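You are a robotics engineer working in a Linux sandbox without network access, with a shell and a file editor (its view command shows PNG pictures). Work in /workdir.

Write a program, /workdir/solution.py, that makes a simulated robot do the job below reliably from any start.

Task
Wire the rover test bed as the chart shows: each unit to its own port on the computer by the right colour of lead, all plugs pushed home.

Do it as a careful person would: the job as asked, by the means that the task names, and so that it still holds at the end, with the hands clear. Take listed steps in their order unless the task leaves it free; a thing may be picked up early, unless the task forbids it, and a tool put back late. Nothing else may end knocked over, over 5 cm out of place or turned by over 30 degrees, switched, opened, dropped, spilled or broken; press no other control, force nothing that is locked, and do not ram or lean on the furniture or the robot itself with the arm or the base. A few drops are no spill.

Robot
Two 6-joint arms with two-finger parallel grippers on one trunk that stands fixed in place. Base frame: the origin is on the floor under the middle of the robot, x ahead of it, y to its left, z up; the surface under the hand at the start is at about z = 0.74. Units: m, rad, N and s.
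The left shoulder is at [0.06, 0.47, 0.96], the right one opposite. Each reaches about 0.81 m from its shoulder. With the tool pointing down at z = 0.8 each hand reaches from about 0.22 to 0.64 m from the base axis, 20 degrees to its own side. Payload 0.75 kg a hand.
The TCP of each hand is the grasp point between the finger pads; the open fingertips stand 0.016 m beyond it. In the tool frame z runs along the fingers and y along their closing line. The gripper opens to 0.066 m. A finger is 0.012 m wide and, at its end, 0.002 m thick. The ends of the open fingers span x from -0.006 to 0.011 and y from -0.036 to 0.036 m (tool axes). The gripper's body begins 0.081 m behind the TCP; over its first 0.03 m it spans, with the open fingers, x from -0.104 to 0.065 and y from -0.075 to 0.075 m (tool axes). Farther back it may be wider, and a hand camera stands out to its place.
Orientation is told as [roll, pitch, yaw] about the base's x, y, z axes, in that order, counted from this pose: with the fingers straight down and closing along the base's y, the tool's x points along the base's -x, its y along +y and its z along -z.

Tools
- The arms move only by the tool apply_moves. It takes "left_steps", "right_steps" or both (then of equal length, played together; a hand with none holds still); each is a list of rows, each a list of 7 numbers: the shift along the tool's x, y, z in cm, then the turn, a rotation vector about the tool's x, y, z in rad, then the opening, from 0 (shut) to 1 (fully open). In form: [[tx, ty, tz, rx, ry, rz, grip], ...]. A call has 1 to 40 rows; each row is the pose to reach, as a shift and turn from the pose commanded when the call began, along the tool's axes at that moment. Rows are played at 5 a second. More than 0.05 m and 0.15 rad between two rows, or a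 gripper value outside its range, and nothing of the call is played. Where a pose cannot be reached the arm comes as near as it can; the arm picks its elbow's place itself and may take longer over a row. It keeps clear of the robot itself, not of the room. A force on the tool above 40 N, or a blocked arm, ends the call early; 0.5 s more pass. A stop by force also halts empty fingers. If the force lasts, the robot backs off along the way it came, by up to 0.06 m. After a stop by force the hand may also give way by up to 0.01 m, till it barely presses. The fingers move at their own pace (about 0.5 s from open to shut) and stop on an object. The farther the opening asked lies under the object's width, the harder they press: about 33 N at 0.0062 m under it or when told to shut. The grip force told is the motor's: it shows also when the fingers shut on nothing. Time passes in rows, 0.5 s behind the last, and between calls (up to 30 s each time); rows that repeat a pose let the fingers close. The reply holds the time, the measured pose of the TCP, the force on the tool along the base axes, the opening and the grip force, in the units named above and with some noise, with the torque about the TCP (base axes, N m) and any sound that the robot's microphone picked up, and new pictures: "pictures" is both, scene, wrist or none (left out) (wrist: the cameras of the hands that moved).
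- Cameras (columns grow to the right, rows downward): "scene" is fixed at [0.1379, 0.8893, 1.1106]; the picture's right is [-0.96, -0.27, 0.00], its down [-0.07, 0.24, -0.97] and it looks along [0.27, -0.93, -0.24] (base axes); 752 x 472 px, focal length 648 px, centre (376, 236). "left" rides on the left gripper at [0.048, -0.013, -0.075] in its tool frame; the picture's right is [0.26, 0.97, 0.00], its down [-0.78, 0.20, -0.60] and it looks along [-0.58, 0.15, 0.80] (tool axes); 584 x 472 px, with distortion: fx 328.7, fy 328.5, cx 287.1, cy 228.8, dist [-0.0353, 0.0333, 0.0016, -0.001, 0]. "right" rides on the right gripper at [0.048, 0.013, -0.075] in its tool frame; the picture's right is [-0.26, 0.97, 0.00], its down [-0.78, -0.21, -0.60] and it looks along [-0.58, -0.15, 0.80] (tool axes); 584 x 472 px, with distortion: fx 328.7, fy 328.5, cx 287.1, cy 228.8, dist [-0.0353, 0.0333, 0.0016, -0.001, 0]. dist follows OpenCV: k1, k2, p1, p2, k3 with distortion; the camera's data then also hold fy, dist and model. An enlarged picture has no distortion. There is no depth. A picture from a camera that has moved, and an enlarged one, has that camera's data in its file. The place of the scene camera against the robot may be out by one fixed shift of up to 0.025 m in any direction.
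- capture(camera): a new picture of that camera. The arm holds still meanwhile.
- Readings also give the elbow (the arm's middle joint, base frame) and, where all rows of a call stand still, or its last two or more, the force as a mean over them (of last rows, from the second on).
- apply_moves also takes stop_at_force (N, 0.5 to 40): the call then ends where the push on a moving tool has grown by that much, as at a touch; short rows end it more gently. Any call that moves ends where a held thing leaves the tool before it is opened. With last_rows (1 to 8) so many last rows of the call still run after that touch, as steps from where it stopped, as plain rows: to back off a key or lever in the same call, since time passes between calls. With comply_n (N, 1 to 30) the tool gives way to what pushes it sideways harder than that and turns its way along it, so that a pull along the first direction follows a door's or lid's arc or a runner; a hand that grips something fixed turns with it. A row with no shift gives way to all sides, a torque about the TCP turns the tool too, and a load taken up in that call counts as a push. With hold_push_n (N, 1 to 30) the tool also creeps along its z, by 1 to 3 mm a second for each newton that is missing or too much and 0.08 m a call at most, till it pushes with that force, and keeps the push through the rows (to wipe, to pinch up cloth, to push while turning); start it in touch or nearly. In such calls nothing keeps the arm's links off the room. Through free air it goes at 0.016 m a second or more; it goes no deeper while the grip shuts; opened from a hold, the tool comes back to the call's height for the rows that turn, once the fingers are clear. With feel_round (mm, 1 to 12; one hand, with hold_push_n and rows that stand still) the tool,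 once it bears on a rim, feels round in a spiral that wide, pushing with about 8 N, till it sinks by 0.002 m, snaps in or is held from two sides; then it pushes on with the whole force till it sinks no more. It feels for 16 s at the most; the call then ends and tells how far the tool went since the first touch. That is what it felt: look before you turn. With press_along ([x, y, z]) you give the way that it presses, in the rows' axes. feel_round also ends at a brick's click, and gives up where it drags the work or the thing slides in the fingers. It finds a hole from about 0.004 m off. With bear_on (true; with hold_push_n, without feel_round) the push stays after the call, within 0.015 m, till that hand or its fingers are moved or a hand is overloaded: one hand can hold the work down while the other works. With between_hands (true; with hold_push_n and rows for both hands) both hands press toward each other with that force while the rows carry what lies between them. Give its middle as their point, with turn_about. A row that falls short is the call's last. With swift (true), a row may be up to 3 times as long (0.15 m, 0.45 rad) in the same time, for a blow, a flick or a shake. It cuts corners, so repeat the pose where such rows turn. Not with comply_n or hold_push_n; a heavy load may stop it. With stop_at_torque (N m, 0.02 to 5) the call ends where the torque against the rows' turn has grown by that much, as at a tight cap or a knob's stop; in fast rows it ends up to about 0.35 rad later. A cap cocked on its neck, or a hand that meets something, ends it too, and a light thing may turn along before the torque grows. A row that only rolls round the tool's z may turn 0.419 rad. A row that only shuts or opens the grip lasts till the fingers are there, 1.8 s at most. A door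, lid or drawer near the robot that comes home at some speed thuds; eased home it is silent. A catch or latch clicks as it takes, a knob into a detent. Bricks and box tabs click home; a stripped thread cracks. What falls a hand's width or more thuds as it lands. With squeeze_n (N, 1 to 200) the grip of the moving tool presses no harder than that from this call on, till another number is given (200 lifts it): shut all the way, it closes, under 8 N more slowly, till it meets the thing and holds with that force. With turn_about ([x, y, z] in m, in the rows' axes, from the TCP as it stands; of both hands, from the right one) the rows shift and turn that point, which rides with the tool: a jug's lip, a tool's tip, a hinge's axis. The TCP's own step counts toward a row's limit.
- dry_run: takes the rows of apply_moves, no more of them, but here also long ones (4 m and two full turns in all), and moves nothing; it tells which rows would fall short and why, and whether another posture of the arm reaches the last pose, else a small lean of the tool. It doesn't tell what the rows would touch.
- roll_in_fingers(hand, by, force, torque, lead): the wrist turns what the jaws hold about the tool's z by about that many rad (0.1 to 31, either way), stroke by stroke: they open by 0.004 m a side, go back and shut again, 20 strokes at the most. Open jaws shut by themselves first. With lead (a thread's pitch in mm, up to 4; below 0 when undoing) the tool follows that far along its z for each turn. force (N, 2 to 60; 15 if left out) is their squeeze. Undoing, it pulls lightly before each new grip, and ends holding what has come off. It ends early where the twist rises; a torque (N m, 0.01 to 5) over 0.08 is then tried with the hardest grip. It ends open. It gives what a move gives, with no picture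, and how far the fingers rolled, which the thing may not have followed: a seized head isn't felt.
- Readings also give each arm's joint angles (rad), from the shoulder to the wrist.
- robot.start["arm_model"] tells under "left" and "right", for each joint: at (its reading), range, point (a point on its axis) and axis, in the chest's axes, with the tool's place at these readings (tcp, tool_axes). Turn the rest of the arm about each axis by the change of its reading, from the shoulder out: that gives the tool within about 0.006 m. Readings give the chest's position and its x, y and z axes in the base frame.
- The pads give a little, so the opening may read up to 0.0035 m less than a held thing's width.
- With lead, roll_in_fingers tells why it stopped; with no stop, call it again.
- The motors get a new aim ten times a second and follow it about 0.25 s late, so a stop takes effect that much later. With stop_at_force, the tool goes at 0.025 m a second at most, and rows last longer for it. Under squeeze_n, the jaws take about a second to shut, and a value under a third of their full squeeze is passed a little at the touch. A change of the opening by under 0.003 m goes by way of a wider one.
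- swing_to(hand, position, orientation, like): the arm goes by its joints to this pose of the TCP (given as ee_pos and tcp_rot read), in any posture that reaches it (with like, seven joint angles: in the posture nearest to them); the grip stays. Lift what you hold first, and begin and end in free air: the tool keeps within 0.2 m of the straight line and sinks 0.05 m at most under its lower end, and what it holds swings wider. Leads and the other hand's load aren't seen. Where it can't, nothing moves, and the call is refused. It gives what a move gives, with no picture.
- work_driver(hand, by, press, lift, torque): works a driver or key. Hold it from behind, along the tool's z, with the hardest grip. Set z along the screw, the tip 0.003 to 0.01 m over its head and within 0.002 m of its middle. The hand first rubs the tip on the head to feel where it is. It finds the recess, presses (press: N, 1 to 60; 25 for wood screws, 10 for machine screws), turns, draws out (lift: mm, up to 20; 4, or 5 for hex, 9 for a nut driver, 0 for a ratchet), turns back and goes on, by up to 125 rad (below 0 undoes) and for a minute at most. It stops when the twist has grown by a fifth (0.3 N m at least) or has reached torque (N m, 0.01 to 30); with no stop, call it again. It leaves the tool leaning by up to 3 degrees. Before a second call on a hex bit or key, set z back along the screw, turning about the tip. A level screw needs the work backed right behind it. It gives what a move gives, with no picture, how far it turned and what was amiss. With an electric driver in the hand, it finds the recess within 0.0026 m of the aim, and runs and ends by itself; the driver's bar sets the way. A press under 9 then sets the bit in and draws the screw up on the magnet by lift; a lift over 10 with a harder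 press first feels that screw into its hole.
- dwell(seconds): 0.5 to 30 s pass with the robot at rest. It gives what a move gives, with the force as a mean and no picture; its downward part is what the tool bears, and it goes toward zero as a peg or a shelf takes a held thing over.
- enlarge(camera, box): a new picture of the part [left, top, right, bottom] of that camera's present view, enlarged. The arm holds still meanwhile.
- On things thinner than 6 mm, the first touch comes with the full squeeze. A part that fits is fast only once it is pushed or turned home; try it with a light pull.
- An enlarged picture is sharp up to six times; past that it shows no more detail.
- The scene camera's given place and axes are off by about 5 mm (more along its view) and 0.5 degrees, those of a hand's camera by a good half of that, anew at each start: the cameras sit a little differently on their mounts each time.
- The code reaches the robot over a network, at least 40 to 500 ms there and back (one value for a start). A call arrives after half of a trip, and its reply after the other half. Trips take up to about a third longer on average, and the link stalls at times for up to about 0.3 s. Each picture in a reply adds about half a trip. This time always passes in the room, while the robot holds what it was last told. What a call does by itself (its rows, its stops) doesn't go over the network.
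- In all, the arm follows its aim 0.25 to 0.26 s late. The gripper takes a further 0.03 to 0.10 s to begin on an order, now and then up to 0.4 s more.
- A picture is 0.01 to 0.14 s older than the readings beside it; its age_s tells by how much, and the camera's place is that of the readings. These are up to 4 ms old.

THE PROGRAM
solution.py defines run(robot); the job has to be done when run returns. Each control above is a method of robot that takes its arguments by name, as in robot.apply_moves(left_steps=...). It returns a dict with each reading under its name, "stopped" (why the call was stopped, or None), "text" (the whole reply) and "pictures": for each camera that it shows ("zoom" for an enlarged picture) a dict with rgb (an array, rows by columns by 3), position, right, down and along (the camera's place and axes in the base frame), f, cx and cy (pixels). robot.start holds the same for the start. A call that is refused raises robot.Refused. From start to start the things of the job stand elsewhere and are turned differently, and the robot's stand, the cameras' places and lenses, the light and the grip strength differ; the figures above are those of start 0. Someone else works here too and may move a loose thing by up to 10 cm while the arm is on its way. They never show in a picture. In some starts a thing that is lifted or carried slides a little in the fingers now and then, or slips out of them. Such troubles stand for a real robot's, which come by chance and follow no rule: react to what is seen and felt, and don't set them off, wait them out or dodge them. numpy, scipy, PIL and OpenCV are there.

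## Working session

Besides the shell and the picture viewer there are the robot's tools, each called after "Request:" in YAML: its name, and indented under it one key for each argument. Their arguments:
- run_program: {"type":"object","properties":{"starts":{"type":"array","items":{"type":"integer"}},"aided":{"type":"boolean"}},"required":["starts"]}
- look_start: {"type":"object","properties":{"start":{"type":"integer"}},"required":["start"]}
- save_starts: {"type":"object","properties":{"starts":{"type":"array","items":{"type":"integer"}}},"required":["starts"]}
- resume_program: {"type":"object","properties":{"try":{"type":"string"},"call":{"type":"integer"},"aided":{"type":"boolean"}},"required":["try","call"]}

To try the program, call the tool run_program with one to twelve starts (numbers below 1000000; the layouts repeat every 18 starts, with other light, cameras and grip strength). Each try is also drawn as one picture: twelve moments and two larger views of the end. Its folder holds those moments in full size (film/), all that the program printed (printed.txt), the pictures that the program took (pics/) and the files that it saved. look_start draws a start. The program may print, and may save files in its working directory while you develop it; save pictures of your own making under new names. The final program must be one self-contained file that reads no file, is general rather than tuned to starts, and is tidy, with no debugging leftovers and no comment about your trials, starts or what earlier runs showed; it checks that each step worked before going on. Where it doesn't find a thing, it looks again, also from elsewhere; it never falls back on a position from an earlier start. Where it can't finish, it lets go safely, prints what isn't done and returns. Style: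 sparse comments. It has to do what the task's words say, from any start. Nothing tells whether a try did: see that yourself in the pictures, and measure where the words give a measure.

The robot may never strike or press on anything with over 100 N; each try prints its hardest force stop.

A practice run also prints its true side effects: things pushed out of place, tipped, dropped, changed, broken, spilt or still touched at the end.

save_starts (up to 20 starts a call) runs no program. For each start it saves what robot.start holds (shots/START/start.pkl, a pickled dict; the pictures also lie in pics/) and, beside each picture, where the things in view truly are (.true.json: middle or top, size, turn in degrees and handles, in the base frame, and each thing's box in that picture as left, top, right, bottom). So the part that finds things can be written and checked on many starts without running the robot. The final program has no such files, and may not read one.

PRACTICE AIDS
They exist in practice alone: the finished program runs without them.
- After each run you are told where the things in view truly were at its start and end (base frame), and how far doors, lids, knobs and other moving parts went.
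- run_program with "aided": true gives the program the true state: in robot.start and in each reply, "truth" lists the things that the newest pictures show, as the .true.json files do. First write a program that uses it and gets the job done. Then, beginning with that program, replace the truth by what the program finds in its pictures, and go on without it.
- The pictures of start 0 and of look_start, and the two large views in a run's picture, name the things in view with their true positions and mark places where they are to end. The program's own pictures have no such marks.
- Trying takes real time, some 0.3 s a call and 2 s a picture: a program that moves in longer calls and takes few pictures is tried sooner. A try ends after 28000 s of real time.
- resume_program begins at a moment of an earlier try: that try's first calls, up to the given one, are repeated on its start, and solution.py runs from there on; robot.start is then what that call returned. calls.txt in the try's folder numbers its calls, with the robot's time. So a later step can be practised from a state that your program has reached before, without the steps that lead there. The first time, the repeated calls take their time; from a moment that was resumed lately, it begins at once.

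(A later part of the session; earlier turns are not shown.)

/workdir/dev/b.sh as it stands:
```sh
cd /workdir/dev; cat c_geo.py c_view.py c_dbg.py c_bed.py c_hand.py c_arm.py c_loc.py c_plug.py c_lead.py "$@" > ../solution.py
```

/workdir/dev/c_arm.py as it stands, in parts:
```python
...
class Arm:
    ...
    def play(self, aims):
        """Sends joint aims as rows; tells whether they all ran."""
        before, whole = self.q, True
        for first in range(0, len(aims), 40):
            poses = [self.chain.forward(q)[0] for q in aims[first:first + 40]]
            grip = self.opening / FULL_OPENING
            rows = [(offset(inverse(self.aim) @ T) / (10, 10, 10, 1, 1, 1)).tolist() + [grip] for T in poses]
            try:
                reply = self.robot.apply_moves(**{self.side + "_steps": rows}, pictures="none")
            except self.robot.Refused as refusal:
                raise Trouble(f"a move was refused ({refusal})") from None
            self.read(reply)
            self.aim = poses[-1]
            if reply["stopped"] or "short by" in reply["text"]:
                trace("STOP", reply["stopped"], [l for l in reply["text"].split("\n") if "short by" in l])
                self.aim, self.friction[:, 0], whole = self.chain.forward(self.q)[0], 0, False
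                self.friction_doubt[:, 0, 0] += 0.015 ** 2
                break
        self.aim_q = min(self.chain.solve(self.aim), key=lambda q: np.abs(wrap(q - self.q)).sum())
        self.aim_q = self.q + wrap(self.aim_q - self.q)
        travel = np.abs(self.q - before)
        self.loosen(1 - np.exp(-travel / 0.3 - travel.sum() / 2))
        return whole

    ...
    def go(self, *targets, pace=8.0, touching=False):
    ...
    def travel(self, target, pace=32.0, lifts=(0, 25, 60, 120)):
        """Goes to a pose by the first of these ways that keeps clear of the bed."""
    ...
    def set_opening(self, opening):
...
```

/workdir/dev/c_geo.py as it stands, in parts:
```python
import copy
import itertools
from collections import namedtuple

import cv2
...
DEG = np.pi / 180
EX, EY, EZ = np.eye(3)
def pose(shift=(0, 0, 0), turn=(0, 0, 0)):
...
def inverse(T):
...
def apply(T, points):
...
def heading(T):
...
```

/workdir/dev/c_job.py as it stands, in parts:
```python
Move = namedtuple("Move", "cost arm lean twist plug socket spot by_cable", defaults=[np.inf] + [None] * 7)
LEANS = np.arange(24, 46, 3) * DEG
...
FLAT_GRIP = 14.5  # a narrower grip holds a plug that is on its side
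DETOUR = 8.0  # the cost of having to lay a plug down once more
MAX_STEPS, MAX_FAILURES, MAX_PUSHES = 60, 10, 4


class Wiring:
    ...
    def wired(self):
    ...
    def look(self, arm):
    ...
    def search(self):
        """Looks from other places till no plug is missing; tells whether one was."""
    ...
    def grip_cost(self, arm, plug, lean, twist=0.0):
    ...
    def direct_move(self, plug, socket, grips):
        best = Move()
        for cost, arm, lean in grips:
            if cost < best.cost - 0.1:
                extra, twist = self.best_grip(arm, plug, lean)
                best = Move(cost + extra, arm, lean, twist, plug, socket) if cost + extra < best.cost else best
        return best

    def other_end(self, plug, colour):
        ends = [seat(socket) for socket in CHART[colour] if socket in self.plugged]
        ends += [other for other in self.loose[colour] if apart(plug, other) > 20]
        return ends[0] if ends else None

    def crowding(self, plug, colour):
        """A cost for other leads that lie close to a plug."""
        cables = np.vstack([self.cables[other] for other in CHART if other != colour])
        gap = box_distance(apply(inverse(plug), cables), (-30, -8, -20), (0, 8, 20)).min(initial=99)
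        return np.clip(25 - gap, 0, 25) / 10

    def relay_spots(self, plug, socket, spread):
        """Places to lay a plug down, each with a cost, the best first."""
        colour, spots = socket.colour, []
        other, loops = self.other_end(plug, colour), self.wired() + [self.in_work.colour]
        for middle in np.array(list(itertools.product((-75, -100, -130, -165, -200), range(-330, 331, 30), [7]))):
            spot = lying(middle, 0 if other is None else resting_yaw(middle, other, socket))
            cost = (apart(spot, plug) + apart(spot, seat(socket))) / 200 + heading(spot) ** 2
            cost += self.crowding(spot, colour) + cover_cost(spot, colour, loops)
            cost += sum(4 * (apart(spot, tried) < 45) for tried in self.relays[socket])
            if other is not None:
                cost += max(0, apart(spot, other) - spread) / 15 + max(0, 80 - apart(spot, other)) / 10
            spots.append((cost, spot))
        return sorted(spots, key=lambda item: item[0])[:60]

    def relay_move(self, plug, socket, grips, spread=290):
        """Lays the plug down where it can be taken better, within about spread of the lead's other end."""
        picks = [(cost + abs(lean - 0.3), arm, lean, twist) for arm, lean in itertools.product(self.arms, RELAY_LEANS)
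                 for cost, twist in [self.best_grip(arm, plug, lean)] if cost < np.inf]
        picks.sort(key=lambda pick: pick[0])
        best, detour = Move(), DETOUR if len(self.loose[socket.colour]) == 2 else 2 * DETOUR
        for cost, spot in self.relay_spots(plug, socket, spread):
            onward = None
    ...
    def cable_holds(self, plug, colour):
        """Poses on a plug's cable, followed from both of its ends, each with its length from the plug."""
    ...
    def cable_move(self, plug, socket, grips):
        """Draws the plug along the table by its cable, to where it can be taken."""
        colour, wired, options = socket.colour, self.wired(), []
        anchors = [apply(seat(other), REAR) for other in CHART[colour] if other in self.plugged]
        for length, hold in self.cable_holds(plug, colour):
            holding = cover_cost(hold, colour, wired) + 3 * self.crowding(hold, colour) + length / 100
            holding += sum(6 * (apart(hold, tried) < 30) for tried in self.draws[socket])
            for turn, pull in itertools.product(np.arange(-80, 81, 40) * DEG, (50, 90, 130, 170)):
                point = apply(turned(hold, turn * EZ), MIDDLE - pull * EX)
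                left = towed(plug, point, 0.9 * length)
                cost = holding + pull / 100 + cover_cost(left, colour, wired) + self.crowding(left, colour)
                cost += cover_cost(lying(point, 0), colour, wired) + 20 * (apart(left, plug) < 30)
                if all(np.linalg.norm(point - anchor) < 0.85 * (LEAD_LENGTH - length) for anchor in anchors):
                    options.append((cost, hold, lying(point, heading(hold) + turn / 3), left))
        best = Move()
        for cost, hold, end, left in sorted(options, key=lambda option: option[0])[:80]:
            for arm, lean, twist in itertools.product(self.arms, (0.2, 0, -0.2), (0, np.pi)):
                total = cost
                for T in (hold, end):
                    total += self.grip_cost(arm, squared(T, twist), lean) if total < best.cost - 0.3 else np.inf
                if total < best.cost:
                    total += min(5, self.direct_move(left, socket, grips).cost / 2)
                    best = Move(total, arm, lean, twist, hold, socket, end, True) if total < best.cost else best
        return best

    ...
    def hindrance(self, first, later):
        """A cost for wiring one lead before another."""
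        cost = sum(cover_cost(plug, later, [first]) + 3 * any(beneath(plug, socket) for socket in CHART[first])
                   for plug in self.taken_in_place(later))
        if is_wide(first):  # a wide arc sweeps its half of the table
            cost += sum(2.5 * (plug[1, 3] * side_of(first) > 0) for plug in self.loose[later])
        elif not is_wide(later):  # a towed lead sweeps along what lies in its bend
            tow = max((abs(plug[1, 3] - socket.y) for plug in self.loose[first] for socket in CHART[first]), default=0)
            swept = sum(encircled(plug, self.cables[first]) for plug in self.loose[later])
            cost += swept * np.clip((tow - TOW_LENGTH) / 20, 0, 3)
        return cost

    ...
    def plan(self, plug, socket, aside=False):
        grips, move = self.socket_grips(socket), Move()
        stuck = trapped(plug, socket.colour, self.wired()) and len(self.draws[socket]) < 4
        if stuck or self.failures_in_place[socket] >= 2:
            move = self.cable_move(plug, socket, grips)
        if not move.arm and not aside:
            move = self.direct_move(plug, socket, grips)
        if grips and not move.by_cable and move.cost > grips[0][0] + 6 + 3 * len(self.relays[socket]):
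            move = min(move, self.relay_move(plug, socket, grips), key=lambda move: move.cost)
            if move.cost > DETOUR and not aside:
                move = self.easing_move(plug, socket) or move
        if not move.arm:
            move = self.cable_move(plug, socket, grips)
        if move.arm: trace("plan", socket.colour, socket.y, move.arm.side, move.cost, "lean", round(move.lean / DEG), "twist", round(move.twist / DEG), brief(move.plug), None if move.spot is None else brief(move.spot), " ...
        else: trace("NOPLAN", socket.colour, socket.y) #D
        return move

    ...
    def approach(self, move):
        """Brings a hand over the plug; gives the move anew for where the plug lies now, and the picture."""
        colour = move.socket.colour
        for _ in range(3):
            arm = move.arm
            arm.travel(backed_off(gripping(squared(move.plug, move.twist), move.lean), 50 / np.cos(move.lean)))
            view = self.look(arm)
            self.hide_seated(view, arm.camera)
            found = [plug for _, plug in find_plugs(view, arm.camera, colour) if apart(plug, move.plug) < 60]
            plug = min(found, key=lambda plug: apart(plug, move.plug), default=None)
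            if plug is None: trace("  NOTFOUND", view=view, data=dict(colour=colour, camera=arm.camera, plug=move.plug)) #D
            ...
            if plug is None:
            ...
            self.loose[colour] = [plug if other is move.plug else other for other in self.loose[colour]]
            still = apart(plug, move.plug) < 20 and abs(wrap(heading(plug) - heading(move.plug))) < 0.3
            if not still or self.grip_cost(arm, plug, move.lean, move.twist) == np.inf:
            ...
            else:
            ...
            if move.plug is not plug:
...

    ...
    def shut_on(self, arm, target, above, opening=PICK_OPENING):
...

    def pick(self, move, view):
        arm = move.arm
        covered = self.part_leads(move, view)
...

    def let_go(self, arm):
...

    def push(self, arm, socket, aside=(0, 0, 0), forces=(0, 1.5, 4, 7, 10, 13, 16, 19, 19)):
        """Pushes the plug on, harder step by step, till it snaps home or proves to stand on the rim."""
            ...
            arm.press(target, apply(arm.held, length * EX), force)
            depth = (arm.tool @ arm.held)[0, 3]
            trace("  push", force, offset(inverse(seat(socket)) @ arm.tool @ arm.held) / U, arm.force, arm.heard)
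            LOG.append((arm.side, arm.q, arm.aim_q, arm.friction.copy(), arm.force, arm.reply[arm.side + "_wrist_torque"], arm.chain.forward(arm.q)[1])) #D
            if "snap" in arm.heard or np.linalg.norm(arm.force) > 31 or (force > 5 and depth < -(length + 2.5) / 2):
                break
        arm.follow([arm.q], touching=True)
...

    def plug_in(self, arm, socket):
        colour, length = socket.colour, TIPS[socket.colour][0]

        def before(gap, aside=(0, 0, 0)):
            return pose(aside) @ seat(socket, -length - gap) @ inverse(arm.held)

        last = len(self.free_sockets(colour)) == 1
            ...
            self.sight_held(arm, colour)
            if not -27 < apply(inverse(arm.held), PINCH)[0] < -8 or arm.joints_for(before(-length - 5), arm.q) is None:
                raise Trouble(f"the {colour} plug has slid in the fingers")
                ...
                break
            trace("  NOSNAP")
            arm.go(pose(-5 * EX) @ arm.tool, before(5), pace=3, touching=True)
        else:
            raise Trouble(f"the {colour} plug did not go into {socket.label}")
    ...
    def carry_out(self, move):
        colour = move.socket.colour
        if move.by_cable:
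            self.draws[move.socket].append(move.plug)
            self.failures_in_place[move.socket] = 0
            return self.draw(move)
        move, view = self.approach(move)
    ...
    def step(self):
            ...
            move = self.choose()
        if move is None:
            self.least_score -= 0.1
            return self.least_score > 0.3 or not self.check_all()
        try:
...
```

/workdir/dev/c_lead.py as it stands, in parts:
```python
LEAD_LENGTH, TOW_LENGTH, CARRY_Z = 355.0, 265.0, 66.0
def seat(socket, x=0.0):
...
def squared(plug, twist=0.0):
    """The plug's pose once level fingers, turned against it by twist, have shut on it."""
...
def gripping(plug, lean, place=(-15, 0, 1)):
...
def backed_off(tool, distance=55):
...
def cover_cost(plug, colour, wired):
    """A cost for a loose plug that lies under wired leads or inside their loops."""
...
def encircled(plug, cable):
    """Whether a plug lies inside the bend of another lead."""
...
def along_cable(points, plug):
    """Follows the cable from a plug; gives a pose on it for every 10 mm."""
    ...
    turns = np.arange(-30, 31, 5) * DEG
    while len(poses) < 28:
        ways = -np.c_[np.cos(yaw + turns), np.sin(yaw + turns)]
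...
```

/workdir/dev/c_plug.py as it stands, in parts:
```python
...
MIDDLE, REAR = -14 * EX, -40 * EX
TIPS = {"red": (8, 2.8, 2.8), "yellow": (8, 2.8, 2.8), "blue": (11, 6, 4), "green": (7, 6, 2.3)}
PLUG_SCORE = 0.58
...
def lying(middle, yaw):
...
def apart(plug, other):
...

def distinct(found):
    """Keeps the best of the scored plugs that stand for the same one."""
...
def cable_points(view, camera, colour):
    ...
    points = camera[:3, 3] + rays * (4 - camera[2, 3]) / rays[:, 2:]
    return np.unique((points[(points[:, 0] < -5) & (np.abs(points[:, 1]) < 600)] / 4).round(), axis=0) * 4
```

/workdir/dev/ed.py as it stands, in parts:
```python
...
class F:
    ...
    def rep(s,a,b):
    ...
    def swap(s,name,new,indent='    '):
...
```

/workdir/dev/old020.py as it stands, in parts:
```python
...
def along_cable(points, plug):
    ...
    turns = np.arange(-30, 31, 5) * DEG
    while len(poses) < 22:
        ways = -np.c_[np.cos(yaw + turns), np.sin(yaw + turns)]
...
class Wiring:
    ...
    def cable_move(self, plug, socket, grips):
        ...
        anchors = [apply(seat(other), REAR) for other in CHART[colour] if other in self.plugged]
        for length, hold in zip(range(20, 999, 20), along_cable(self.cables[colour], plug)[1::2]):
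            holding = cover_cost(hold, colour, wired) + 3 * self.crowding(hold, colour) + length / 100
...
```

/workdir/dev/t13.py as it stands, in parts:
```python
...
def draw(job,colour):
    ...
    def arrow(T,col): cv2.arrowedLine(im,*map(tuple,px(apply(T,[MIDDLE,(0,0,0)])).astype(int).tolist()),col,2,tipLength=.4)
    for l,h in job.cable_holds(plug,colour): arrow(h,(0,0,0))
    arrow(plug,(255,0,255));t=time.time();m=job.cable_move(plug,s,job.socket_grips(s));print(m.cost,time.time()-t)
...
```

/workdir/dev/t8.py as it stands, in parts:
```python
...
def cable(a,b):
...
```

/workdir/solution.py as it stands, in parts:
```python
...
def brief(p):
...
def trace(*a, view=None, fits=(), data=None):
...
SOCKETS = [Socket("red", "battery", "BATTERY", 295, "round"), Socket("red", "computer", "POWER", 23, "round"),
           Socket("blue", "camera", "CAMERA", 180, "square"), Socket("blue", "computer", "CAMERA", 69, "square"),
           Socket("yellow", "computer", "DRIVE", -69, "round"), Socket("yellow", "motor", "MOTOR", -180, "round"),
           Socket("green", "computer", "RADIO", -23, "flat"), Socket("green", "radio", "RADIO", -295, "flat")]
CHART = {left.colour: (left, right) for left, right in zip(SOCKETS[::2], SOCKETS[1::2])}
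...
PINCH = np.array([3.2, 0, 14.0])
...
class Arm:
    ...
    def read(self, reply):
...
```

```bash
cd /workdir/dev; cat > /tmp/e.py <<'E'
import sys; sys.path.insert(0,'.')
from ed import F
with F('c_lead.py') as f:
    f.rep("while len(poses) < 28:","while len(poses) < 22:")
    f.swap('encircled','''def depth_in_bend(points, cable):
    """How far each point lies inside the bend of a lead as it is seen."""
    if len(cable) < 3:
        return np.full(len(points), -np.inf)
    hull = cv2.convexHull(cable[:, :2].astype(np.float32))
    return np.array([cv2.pointPolygonTest(hull, (float(x), float(y)), True) for x, y, _ in points])
''')
with F('c_plug.py') as f:
    f.rep('''    return np.unique((points[(points[:, 0] < -5) & (np.abs(points[:, 1]) < 600)] / 4).round(), axis=0) * 4
''','''    points = np.unique((points[(points[:, 0] < -5) & (np.abs(points[:, 1]) < 600)] / 4).round(), axis=0) * 4
    return points[KDTree(points).query(points, 4)[0][:, -1] < 10]
''')
    f.swap('distinct','')
with F('c_geo.py') as f:
    f.rep("import itertools\n","import itertools\nimport re\n")
with F('c_arm.py') as f:
    f.rep('''            if reply["stopped"] or "short by" in reply["text"]:
                trace("STOP", reply["stopped"], [l for l in reply["text"].split("\\n") if "short by" in l])
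''','''            if reply["stopped"] or "short by" in reply["text"]: trace("STOP", len(rows), reply["stopped"], [l for l in reply["text"].split("\\n") if "short by" in l]) #D
            if reply["stopped"] or re.search(rf"out of reach.*[ -]{len(rows)}\\b", reply["text"]):
''')
    f.rep('tells whether they all ran."""','tells whether the last was reached."""')
with F('c_job.py') as f:
    f.rep('spot by_cable", defaults','spot way", defaults')
    f.swap('cable_holds','','    ')
    f.rep("in self.cable_holds(plug, colour):","in zip(range(20, 999, 20), along_cable(self.cables[colour], plug)[1::2]):")
    f.rep('''        best = Move()
        for cost, hold, end, left in sorted(options, key=lambda option: option[0])[:80]:
            for arm, lean, twist in itertools.product(self.arms, (0.2, 0, -0.2), (0, np.pi)):
                total = cost
                for T in (hold, end):
                    total += self.grip_cost(arm, squared(T, twist), lean) if total < best.cost - 0.3 else np.inf
                if total < best.cost:
                    total += min(5, self.direct_move(left, socket, grips).cost / 2)
                    best = Move(total, arm, lean, twist, hold, socket, end, True) if total < best.cost else best
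        return best
''','''        best = Move()
        for cost, hold, end, left in sorted(options, key=lambda option: option[0])[:80]:
            move = self.stroke(Move(cost, plug=hold, socket=socket, spot=end, way=self.draw), best)
            if move is not best:
                move = move._replace(cost=move.cost + min(5, self.direct_move(left, socket, grips).cost / 2))
                best = min(best, move, key=lambda move: move.cost)
        if HOOKING and anchors and not self.draws[socket]: best = best._replace(cost=best.cost + 30) #D
        return self.hook_move(socket, best)

    def hook_move(self, socket, best):
        """Pulls at the bend of a lead, so that a plug comes out from wherever it lies, unless best is better."""
        colour, options = socket.colour, []
        leads = KDTree(np.vstack(list(self.cables.values())))
        starts = np.mgrid[-250:-60:15, -420:421:15, 4:5].reshape(3, -1).T
        anchors = [apply(seat(other), REAR) for other in CHART[colour] if other in self.plugged]
        for start in starts[(depth_in_bend(starts, self.cables[colour]) > 12) & (best.cost > HOOK_COST)]:
            setting = HOOK_COST + max(0, 28 - leads.query(start)[0]) / 2
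            setting += sum(3 * (apart(lying(start, 0), tried) < 30) for tried in self.draws[socket])
            for yaw in np.arange(-60, 61, 20) * DEG:
                stroke = [lying(start, yaw) @ pose(-d * EX) for d in range(0, 201, 25)]
                points = [apply(T, MIDDLE) for T in stroke]
                costs = [cover_cost(T, colour, self.wired()) * 6 + self.crowding(T, colour) for T in stroke]
                costs = np.maximum.accumulate(costs) + np.abs(depth_in_bend(points, self.cables[colour]) + 120) / 15
                options += [(setting + cost + yaw ** 2, stroke[0], end) for cost, end, point in zip(costs, stroke, points)
                            if all(np.linalg.norm(point - anchor) < 0.75 * LEAD_LENGTH for anchor in anchors)][3:]
        for cost, start, end in sorted(options, key=lambda option: option[0])[:150]:
            best = self.stroke(Move(cost, plug=start, socket=socket, spot=end, way=self.hook), best)
        return best

    def stroke(self, move, best):
        """Completes a move along the table with the best way to hold a hand, unless best is better."""
        for arm, lean, twist in itertools.product(self.arms, (0.2, 0, -0.2), (0, np.pi)):
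            cost = move.cost
            for T in (move.spot, move.plug):
                cost += self.grip_cost(arm, squared(T, twist), lean) if cost < best.cost - 0.3 else np.inf
            if cost < best.cost:
                best = move._replace(cost=cost, arm=arm, lean=lean, twist=twist)
        return best
''')
    f.rep('''            swept = sum(encircled(plug, self.cables[first]) for plug in self.loose[later])
            cost += swept *''','''            swept = depth_in_bend([apply(plug, MIDDLE) for plug in self.loose[later]], self.cables[first]) > 10
            cost += swept.sum() *''')
    f.rep("not move.by_cable and","not move.way and")
    f.rep('"CABLE" if move.by_cable else ""','"CABLE " + move.way.__name__ if move.way else ""')
    f.rep('''        if move.by_cable:
''','''        if move.way:
''')
    f.rep("return self.draw(move)","return move.way(move)")
    f.rep('''DETOUR = 8.0  # the cost of having to lay a plug down once more
''','''DETOUR = 8.0  # the cost of having to lay a plug down once more
HOOK_COST = 10.0
HOOKING = True #D
''')
    f.rep('''    def pick(self, move, view):
''','''    def hook(self, move):
        """Sets the shut fingers down in the bend of a lead and slides them along the table."""
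        arm = move.arm
        start, end = (gripping(squared(T, move.twist), move.lean, MIDDLE - 3 * EZ) for T in (move.plug, move.spot))
        arm.travel(backed_off(start))
        self.look(arm)
        arm.set_opening(0)
        self.shut_on(arm, start, 18, 0)
        arm.go(end, pace=8, touching=True)
        trace("  hooked", apply(arm.tool, PINCH), arm.force, view=arm.look())
        self.let_go(arm)

    def pick(self, move, view):
''')
    f.rep('''        if move is None:
            self.least_score -= 0.1
''','''        for socket in SOCKETS:
            if move is None and self.least_score < PLUG_SCORE and socket not in self.plugged and len(self.draws[socket]) < 5:
                move = self.hook_move(socket, Move())
                move = move if move.arm else None
                trace("BLIND HOOK", socket.colour, move and (move.cost, brief(move.plug), brief(move.spot)))
        if move is None:
            self.least_score -= 0.1
''')
    f.rep("for _ in range(3):\n            arm = move.arm","for leeway in (0.3, 0.45, 0.6):\n            arm = move.arm")
    f.rep("heading(move.plug))) < 0.3","heading(move.plug))) < leeway")
    f.rep("forces=(0, 1.5, 4, 7, 10, 13, 16, 19, 19)","forces=(0.3, 1.5, 4, 7, 10, 13, 16, 19, 19)")
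    f.rep('''            depth = (arm.tool @ arm.held)[0, 3]
            trace("  push"''','''            before, depth = depth, (arm.tool @ arm.held)[0, 3]
            trace("  push"''')
    f.rep('''            if "snap" in arm.heard or np.linalg.norm(arm.force) > 31 or (force > 5 and depth < -(length + 2.5) / 2):
''','''            on_rim = force > 5 and depth < min(before + 0.7, -(length + 2.5) / 2)
            if "snap" in arm.heard or on_rim or np.linalg.norm(arm.force) > 31:
''')
    f.rep('''        colour, length = socket.colour, TIPS[socket.colour][0]

        def before(gap, aside=(0, 0, 0)):
            return pose(aside) @ seat(socket, -length - gap) @ inverse(arm.held)
''','''        colour, length, rim = socket.colour, TIPS[socket.colour][0], 0.0

        def before(gap, aside=(0, 0, 0)):
            return pose(aside) @ seat(socket, rim - length - gap) @ inverse(arm.held)
''')
    f.rep("before(-length - 5), arm.q)","before(rim - length - 5), arm.q)")
    f.rep('''            trace("  NOSNAP")
''','''            trace("  NOSNAP")
            rim = np.clip((arm.tool @ arm.held)[0, 3] + length - 1, -5, rim / 2)
''')
E
python3 /tmp/e.py; cd ..; sh dev/b.sh c_job.py; sed -i '/cable_holds/d' dev/t13.py; python3 dev/t13.py; grep -n "distinct\|encircled\|by_cable" solution.py; python3 -c "
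import numpy as np
from scipy.spatial import KDTree
p=np.zeros((0,3));print(p[KDTree(p).query(p,4)[0][:,-1]<10].shape, KDTree(p).query([0,0,0]))"
```

```text
38.583661547404965 3.1635613441467285
7.130990987309318 0.1227104663848877
882:def distinct(found):
1006:def encircled(plug, cable):
1042:Move = namedtuple("Move", "cost arm lean twist plug socket spot by_cable", defaults=[np.inf] + [None] * 7)
1332:            swept = sum(encircled(plug, self.cables[first]) for plug in self.loose[later])
1371:        if grips and not move.by_cable and move.cost > grips[0][0] + 6 + 3 * len(self.relays[socket]):
1377:        if move.arm: trace("plan", socket.colour, socket.y, move.arm.side, move.cost, "lean", round(move.lean / DEG), "twist", round(move.twist / DEG), brief(move.plug), None if move.spot is None else brief(move.spot), "CABLE" if move.by_cable else "", "ASIDE" if aside else "") #D
1674:        if move.by_cable:
(0, 3) (inf, np.int64(0))Traceback (most recent call last):
  File "/tmp/e.py", line 5, in <module>
        f.swap('encircled','''def depth_in_bend(points, cable):
        ~~~~~~^^^^^^^^^^^^^^^^^^^^^^^^^^^^^^^^^^^^^^^^^^^^^^^^^
        """How far each point lies inside the bend of a lead as it is seen."""
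        ^^^^^^^^^^^^^^^^^^^^^^^^^^^^^^^^^^^^^^^^^^^^^^^^^^^^^^^^^^^^^^^^^^^^^^
    ...<3 lines>...
        return np.array([cv2.pointPolygonTest(hull, (float(x), float(y)), True) for x, y, _ in points])
        ^^^^^^^^^^^^^^^^^^^^^^^^^^^^^^^^^^^^^^^^^^^^^^^^^^^^^^^^^^^^^^^^^^^^^^^^^^^^^^^^^^^^^^^^^^^^^^^
    ''')
    ^^^^
  File "/workdir/dev/ed.py", line 12, in swap
    tail=re.search(r'\n*\Z',m.group(0)).group(0)
                            ^^^^^^^
AttributeError: 'NoneType' object has no attribute 'group'
```

View /workdir/view/m.png

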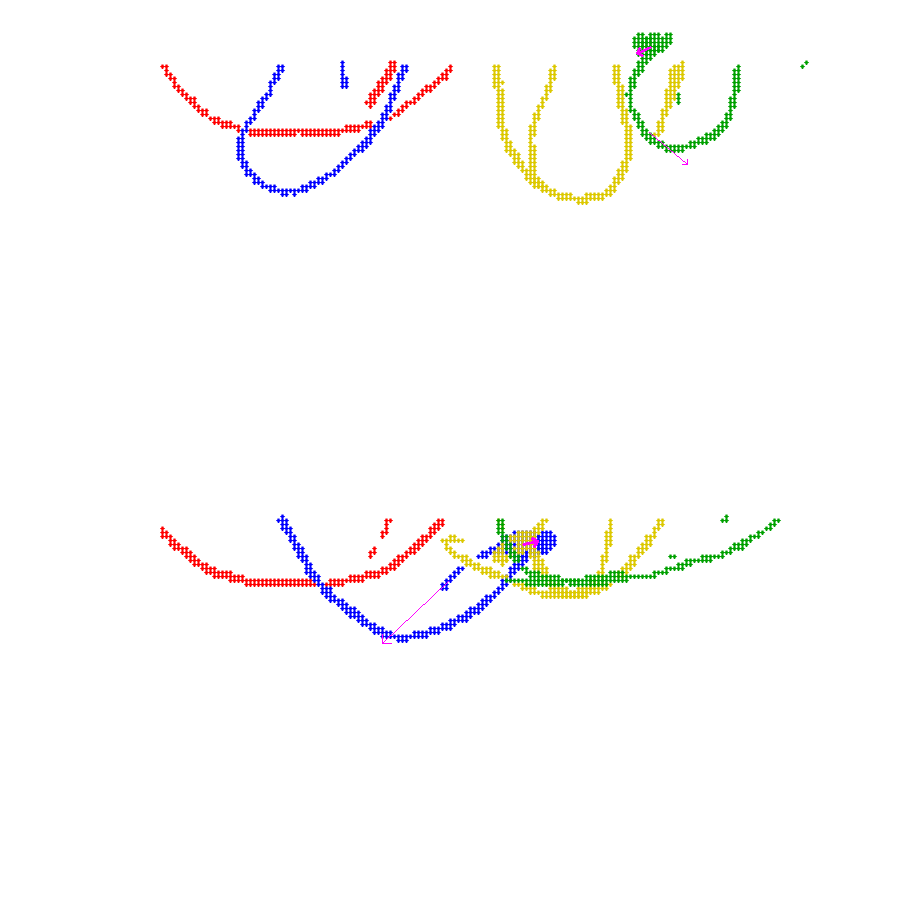

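```bash
cd /workdir/dev; cat ed.py; grep -n "len(poses) <" c_lead.py; python3 - <<'E'
s=open('/tmp/e.py').read()
if 'len(poses) < 22' in open('c_lead.py').read(): s=s.replace('''    f.rep("while len(poses) < 28:","while len(poses) < 22:")\n''','')
s=s.replace("for x, y, _ in points])\n''')","for x, y, _ in points])\n''','')").replace("f.swap('distinct','')","f.swap('distinct','','')")
open('/tmp/e.py','w').write(s)
E
python3 /tmp/e.py; cd ..; sh dev/b.sh c_job.py; python3 dev/t13.py; grep -n "distinct\|encircled\|by_cable" solution.py; grep -n -B6 "def refit_plug\|def cable_move" solution.py
```

```text
import re
class F:
    def __init__(s,n): s.n=n;s.s=open(n).read()
    def __enter__(s): return s
    def __exit__(s,t,*a):
        if t is None: open(s.n,'w').write(s.s)
    def rep(s,a,b):
        assert a in s.s,a
        s.s=s.s.replace(a,b)
    def swap(s,name,new,indent='    '):
        m=re.search(rf'^{indent}def {name}\(.*?(?=^{indent}def |^{indent}# |^{indent}@|^def |^class |\Z)',s.s,re.S|re.M)
        tail=re.search(r'\n*\Z',m.group(0)).group(0)
        s.s=s.s[:m.start()]+(new.strip('\n')+tail if new else '')+s.s[m.end():]
95:    while len(poses) < 28:
12.21280098404798 0.6023004055023193
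17.12854949980872 1.7155430316925049
877-            patch = patch[sample(mask, view.project(apply(inverse(camera), patch))) > 0.5]
878-            if len(patch) < 60:
879-                break
880-    return found
881-
882-
883:def refit_plug(whole, camera, plug, colour):
--
1275-        other, onward = self.other_end(plug, socket.colour), mate(socket)
1276-        if len(self.loose[socket.colour]) < 2 or apart(plug, other) < 200 or len(self.relays[onward]) > 1:
1277-            return None
1278-        move = self.relay_move(other, onward, self.socket_grips(onward), 160)
1279-        return move if move.arm else None
1280-
1281:    def cable_move(self, plug, socket, grips):
```

View /workdir/view/m.png

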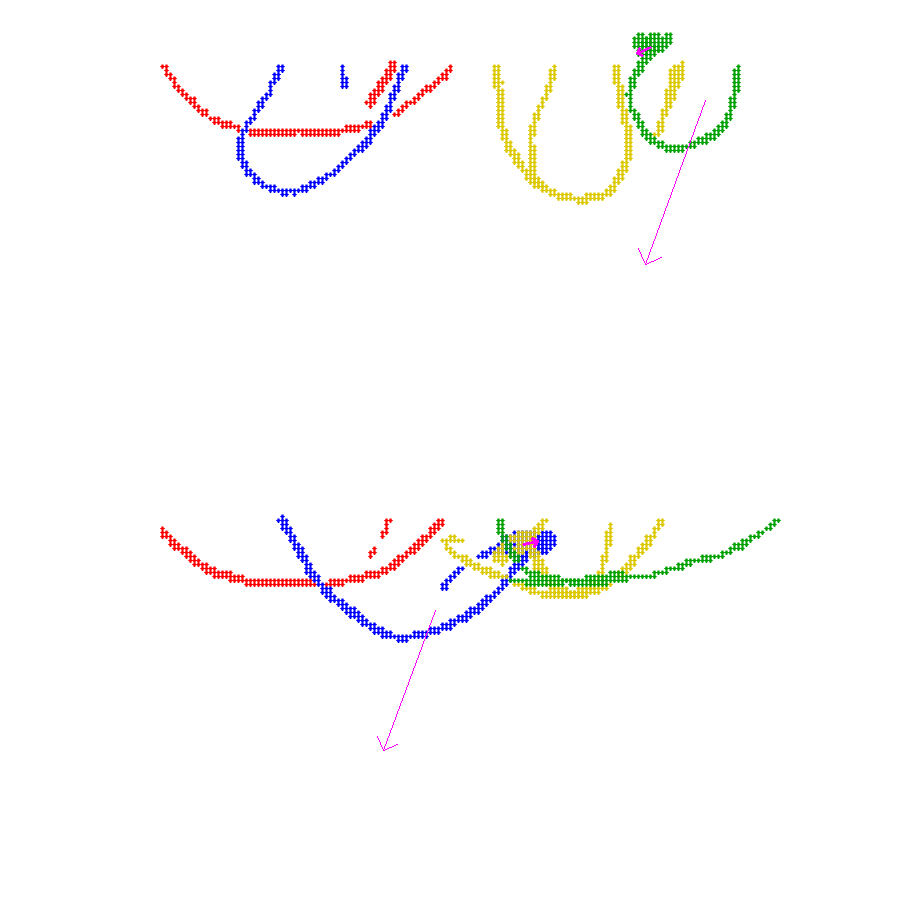

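```bash
cd /workdir/dev; cat > /tmp/e.py <<'E'
import sys; sys.path.insert(0,'.')
from ed import F
with F('c_job.py') as f:
    f.swap('hook_move','''    def hook_move(self, socket, best):
        """Pulls at the bend of a lead, so that a plug comes out from wherever it lies, unless best is better."""
        colour, cable, options = socket.colour, self.cables[socket.colour], []
        leads = KDTree(np.vstack(list(self.cables.values())))
        starts = np.mgrid[-250:-60:15, -420:421:15, 4:5].reshape(3, -1).T
        for start, yaw in itertools.product(starts[depth_in_bend(starts, cable) > 12], np.arange(-60, 61, 20) * DEG):
            stroke = [lying(start, yaw) @ pose(-pull * EX) for pull in range(0, 201, 25)]
            points = np.array([apply(T, MIDDLE) for T in stroke])
            costs = np.maximum.accumulate([6 * cover_cost(T, colour, self.wired()) + self.crowding(T, colour)
                                           for T in stroke])
            costs += np.abs(depth_in_bend(points, cable) + 120) / 15 + max(0, 28 - leads.query(start)[0]) / 2
            costs += HOOK_COST + yaw ** 2 + sum(3 * (apart(stroke[0], tried) < 30) for tried in self.draws[socket])
            for anchor in self.anchors(colour):
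                taut = np.linalg.norm(points - anchor, axis=1) > 0.75 * LEAD_LENGTH
                costs += np.where(taut, np.inf, np.abs(points - anchor)[:, 1] / 50)
            options += [Move(cost, plug=stroke[0], socket=socket, spot=end, way=self.hook)
                        for cost, end in zip(costs[3:], stroke[3:])]
        for move in sorted(options, key=lambda move: move.cost)[:150]:
            best = self.stroke(move, best)
        return best
''')
    f.rep("        return self.hook_move(socket, best)\n","        return self.hook_move(socket, best) if best.cost > HOOK_COST else best\n")
    f.rep("        anchors = [apply(seat(other), REAR) for other in CHART[colour] if other in self.plugged]\n","        anchors = self.anchors(colour)\n")
    f.rep('''    def crowding(self''','''    def anchors(self, colour):
        return [apply(seat(socket), REAR) for socket in CHART[colour] if socket in self.plugged]

    def crowding(self''')
E
python3 /tmp/e.py; cd ..; sh dev/b.sh c_job.py; python3 dev/t13.py
```

```text
13.395344816172331 0.41359591484069824
19.402489069831713 2.9891228675842285
```

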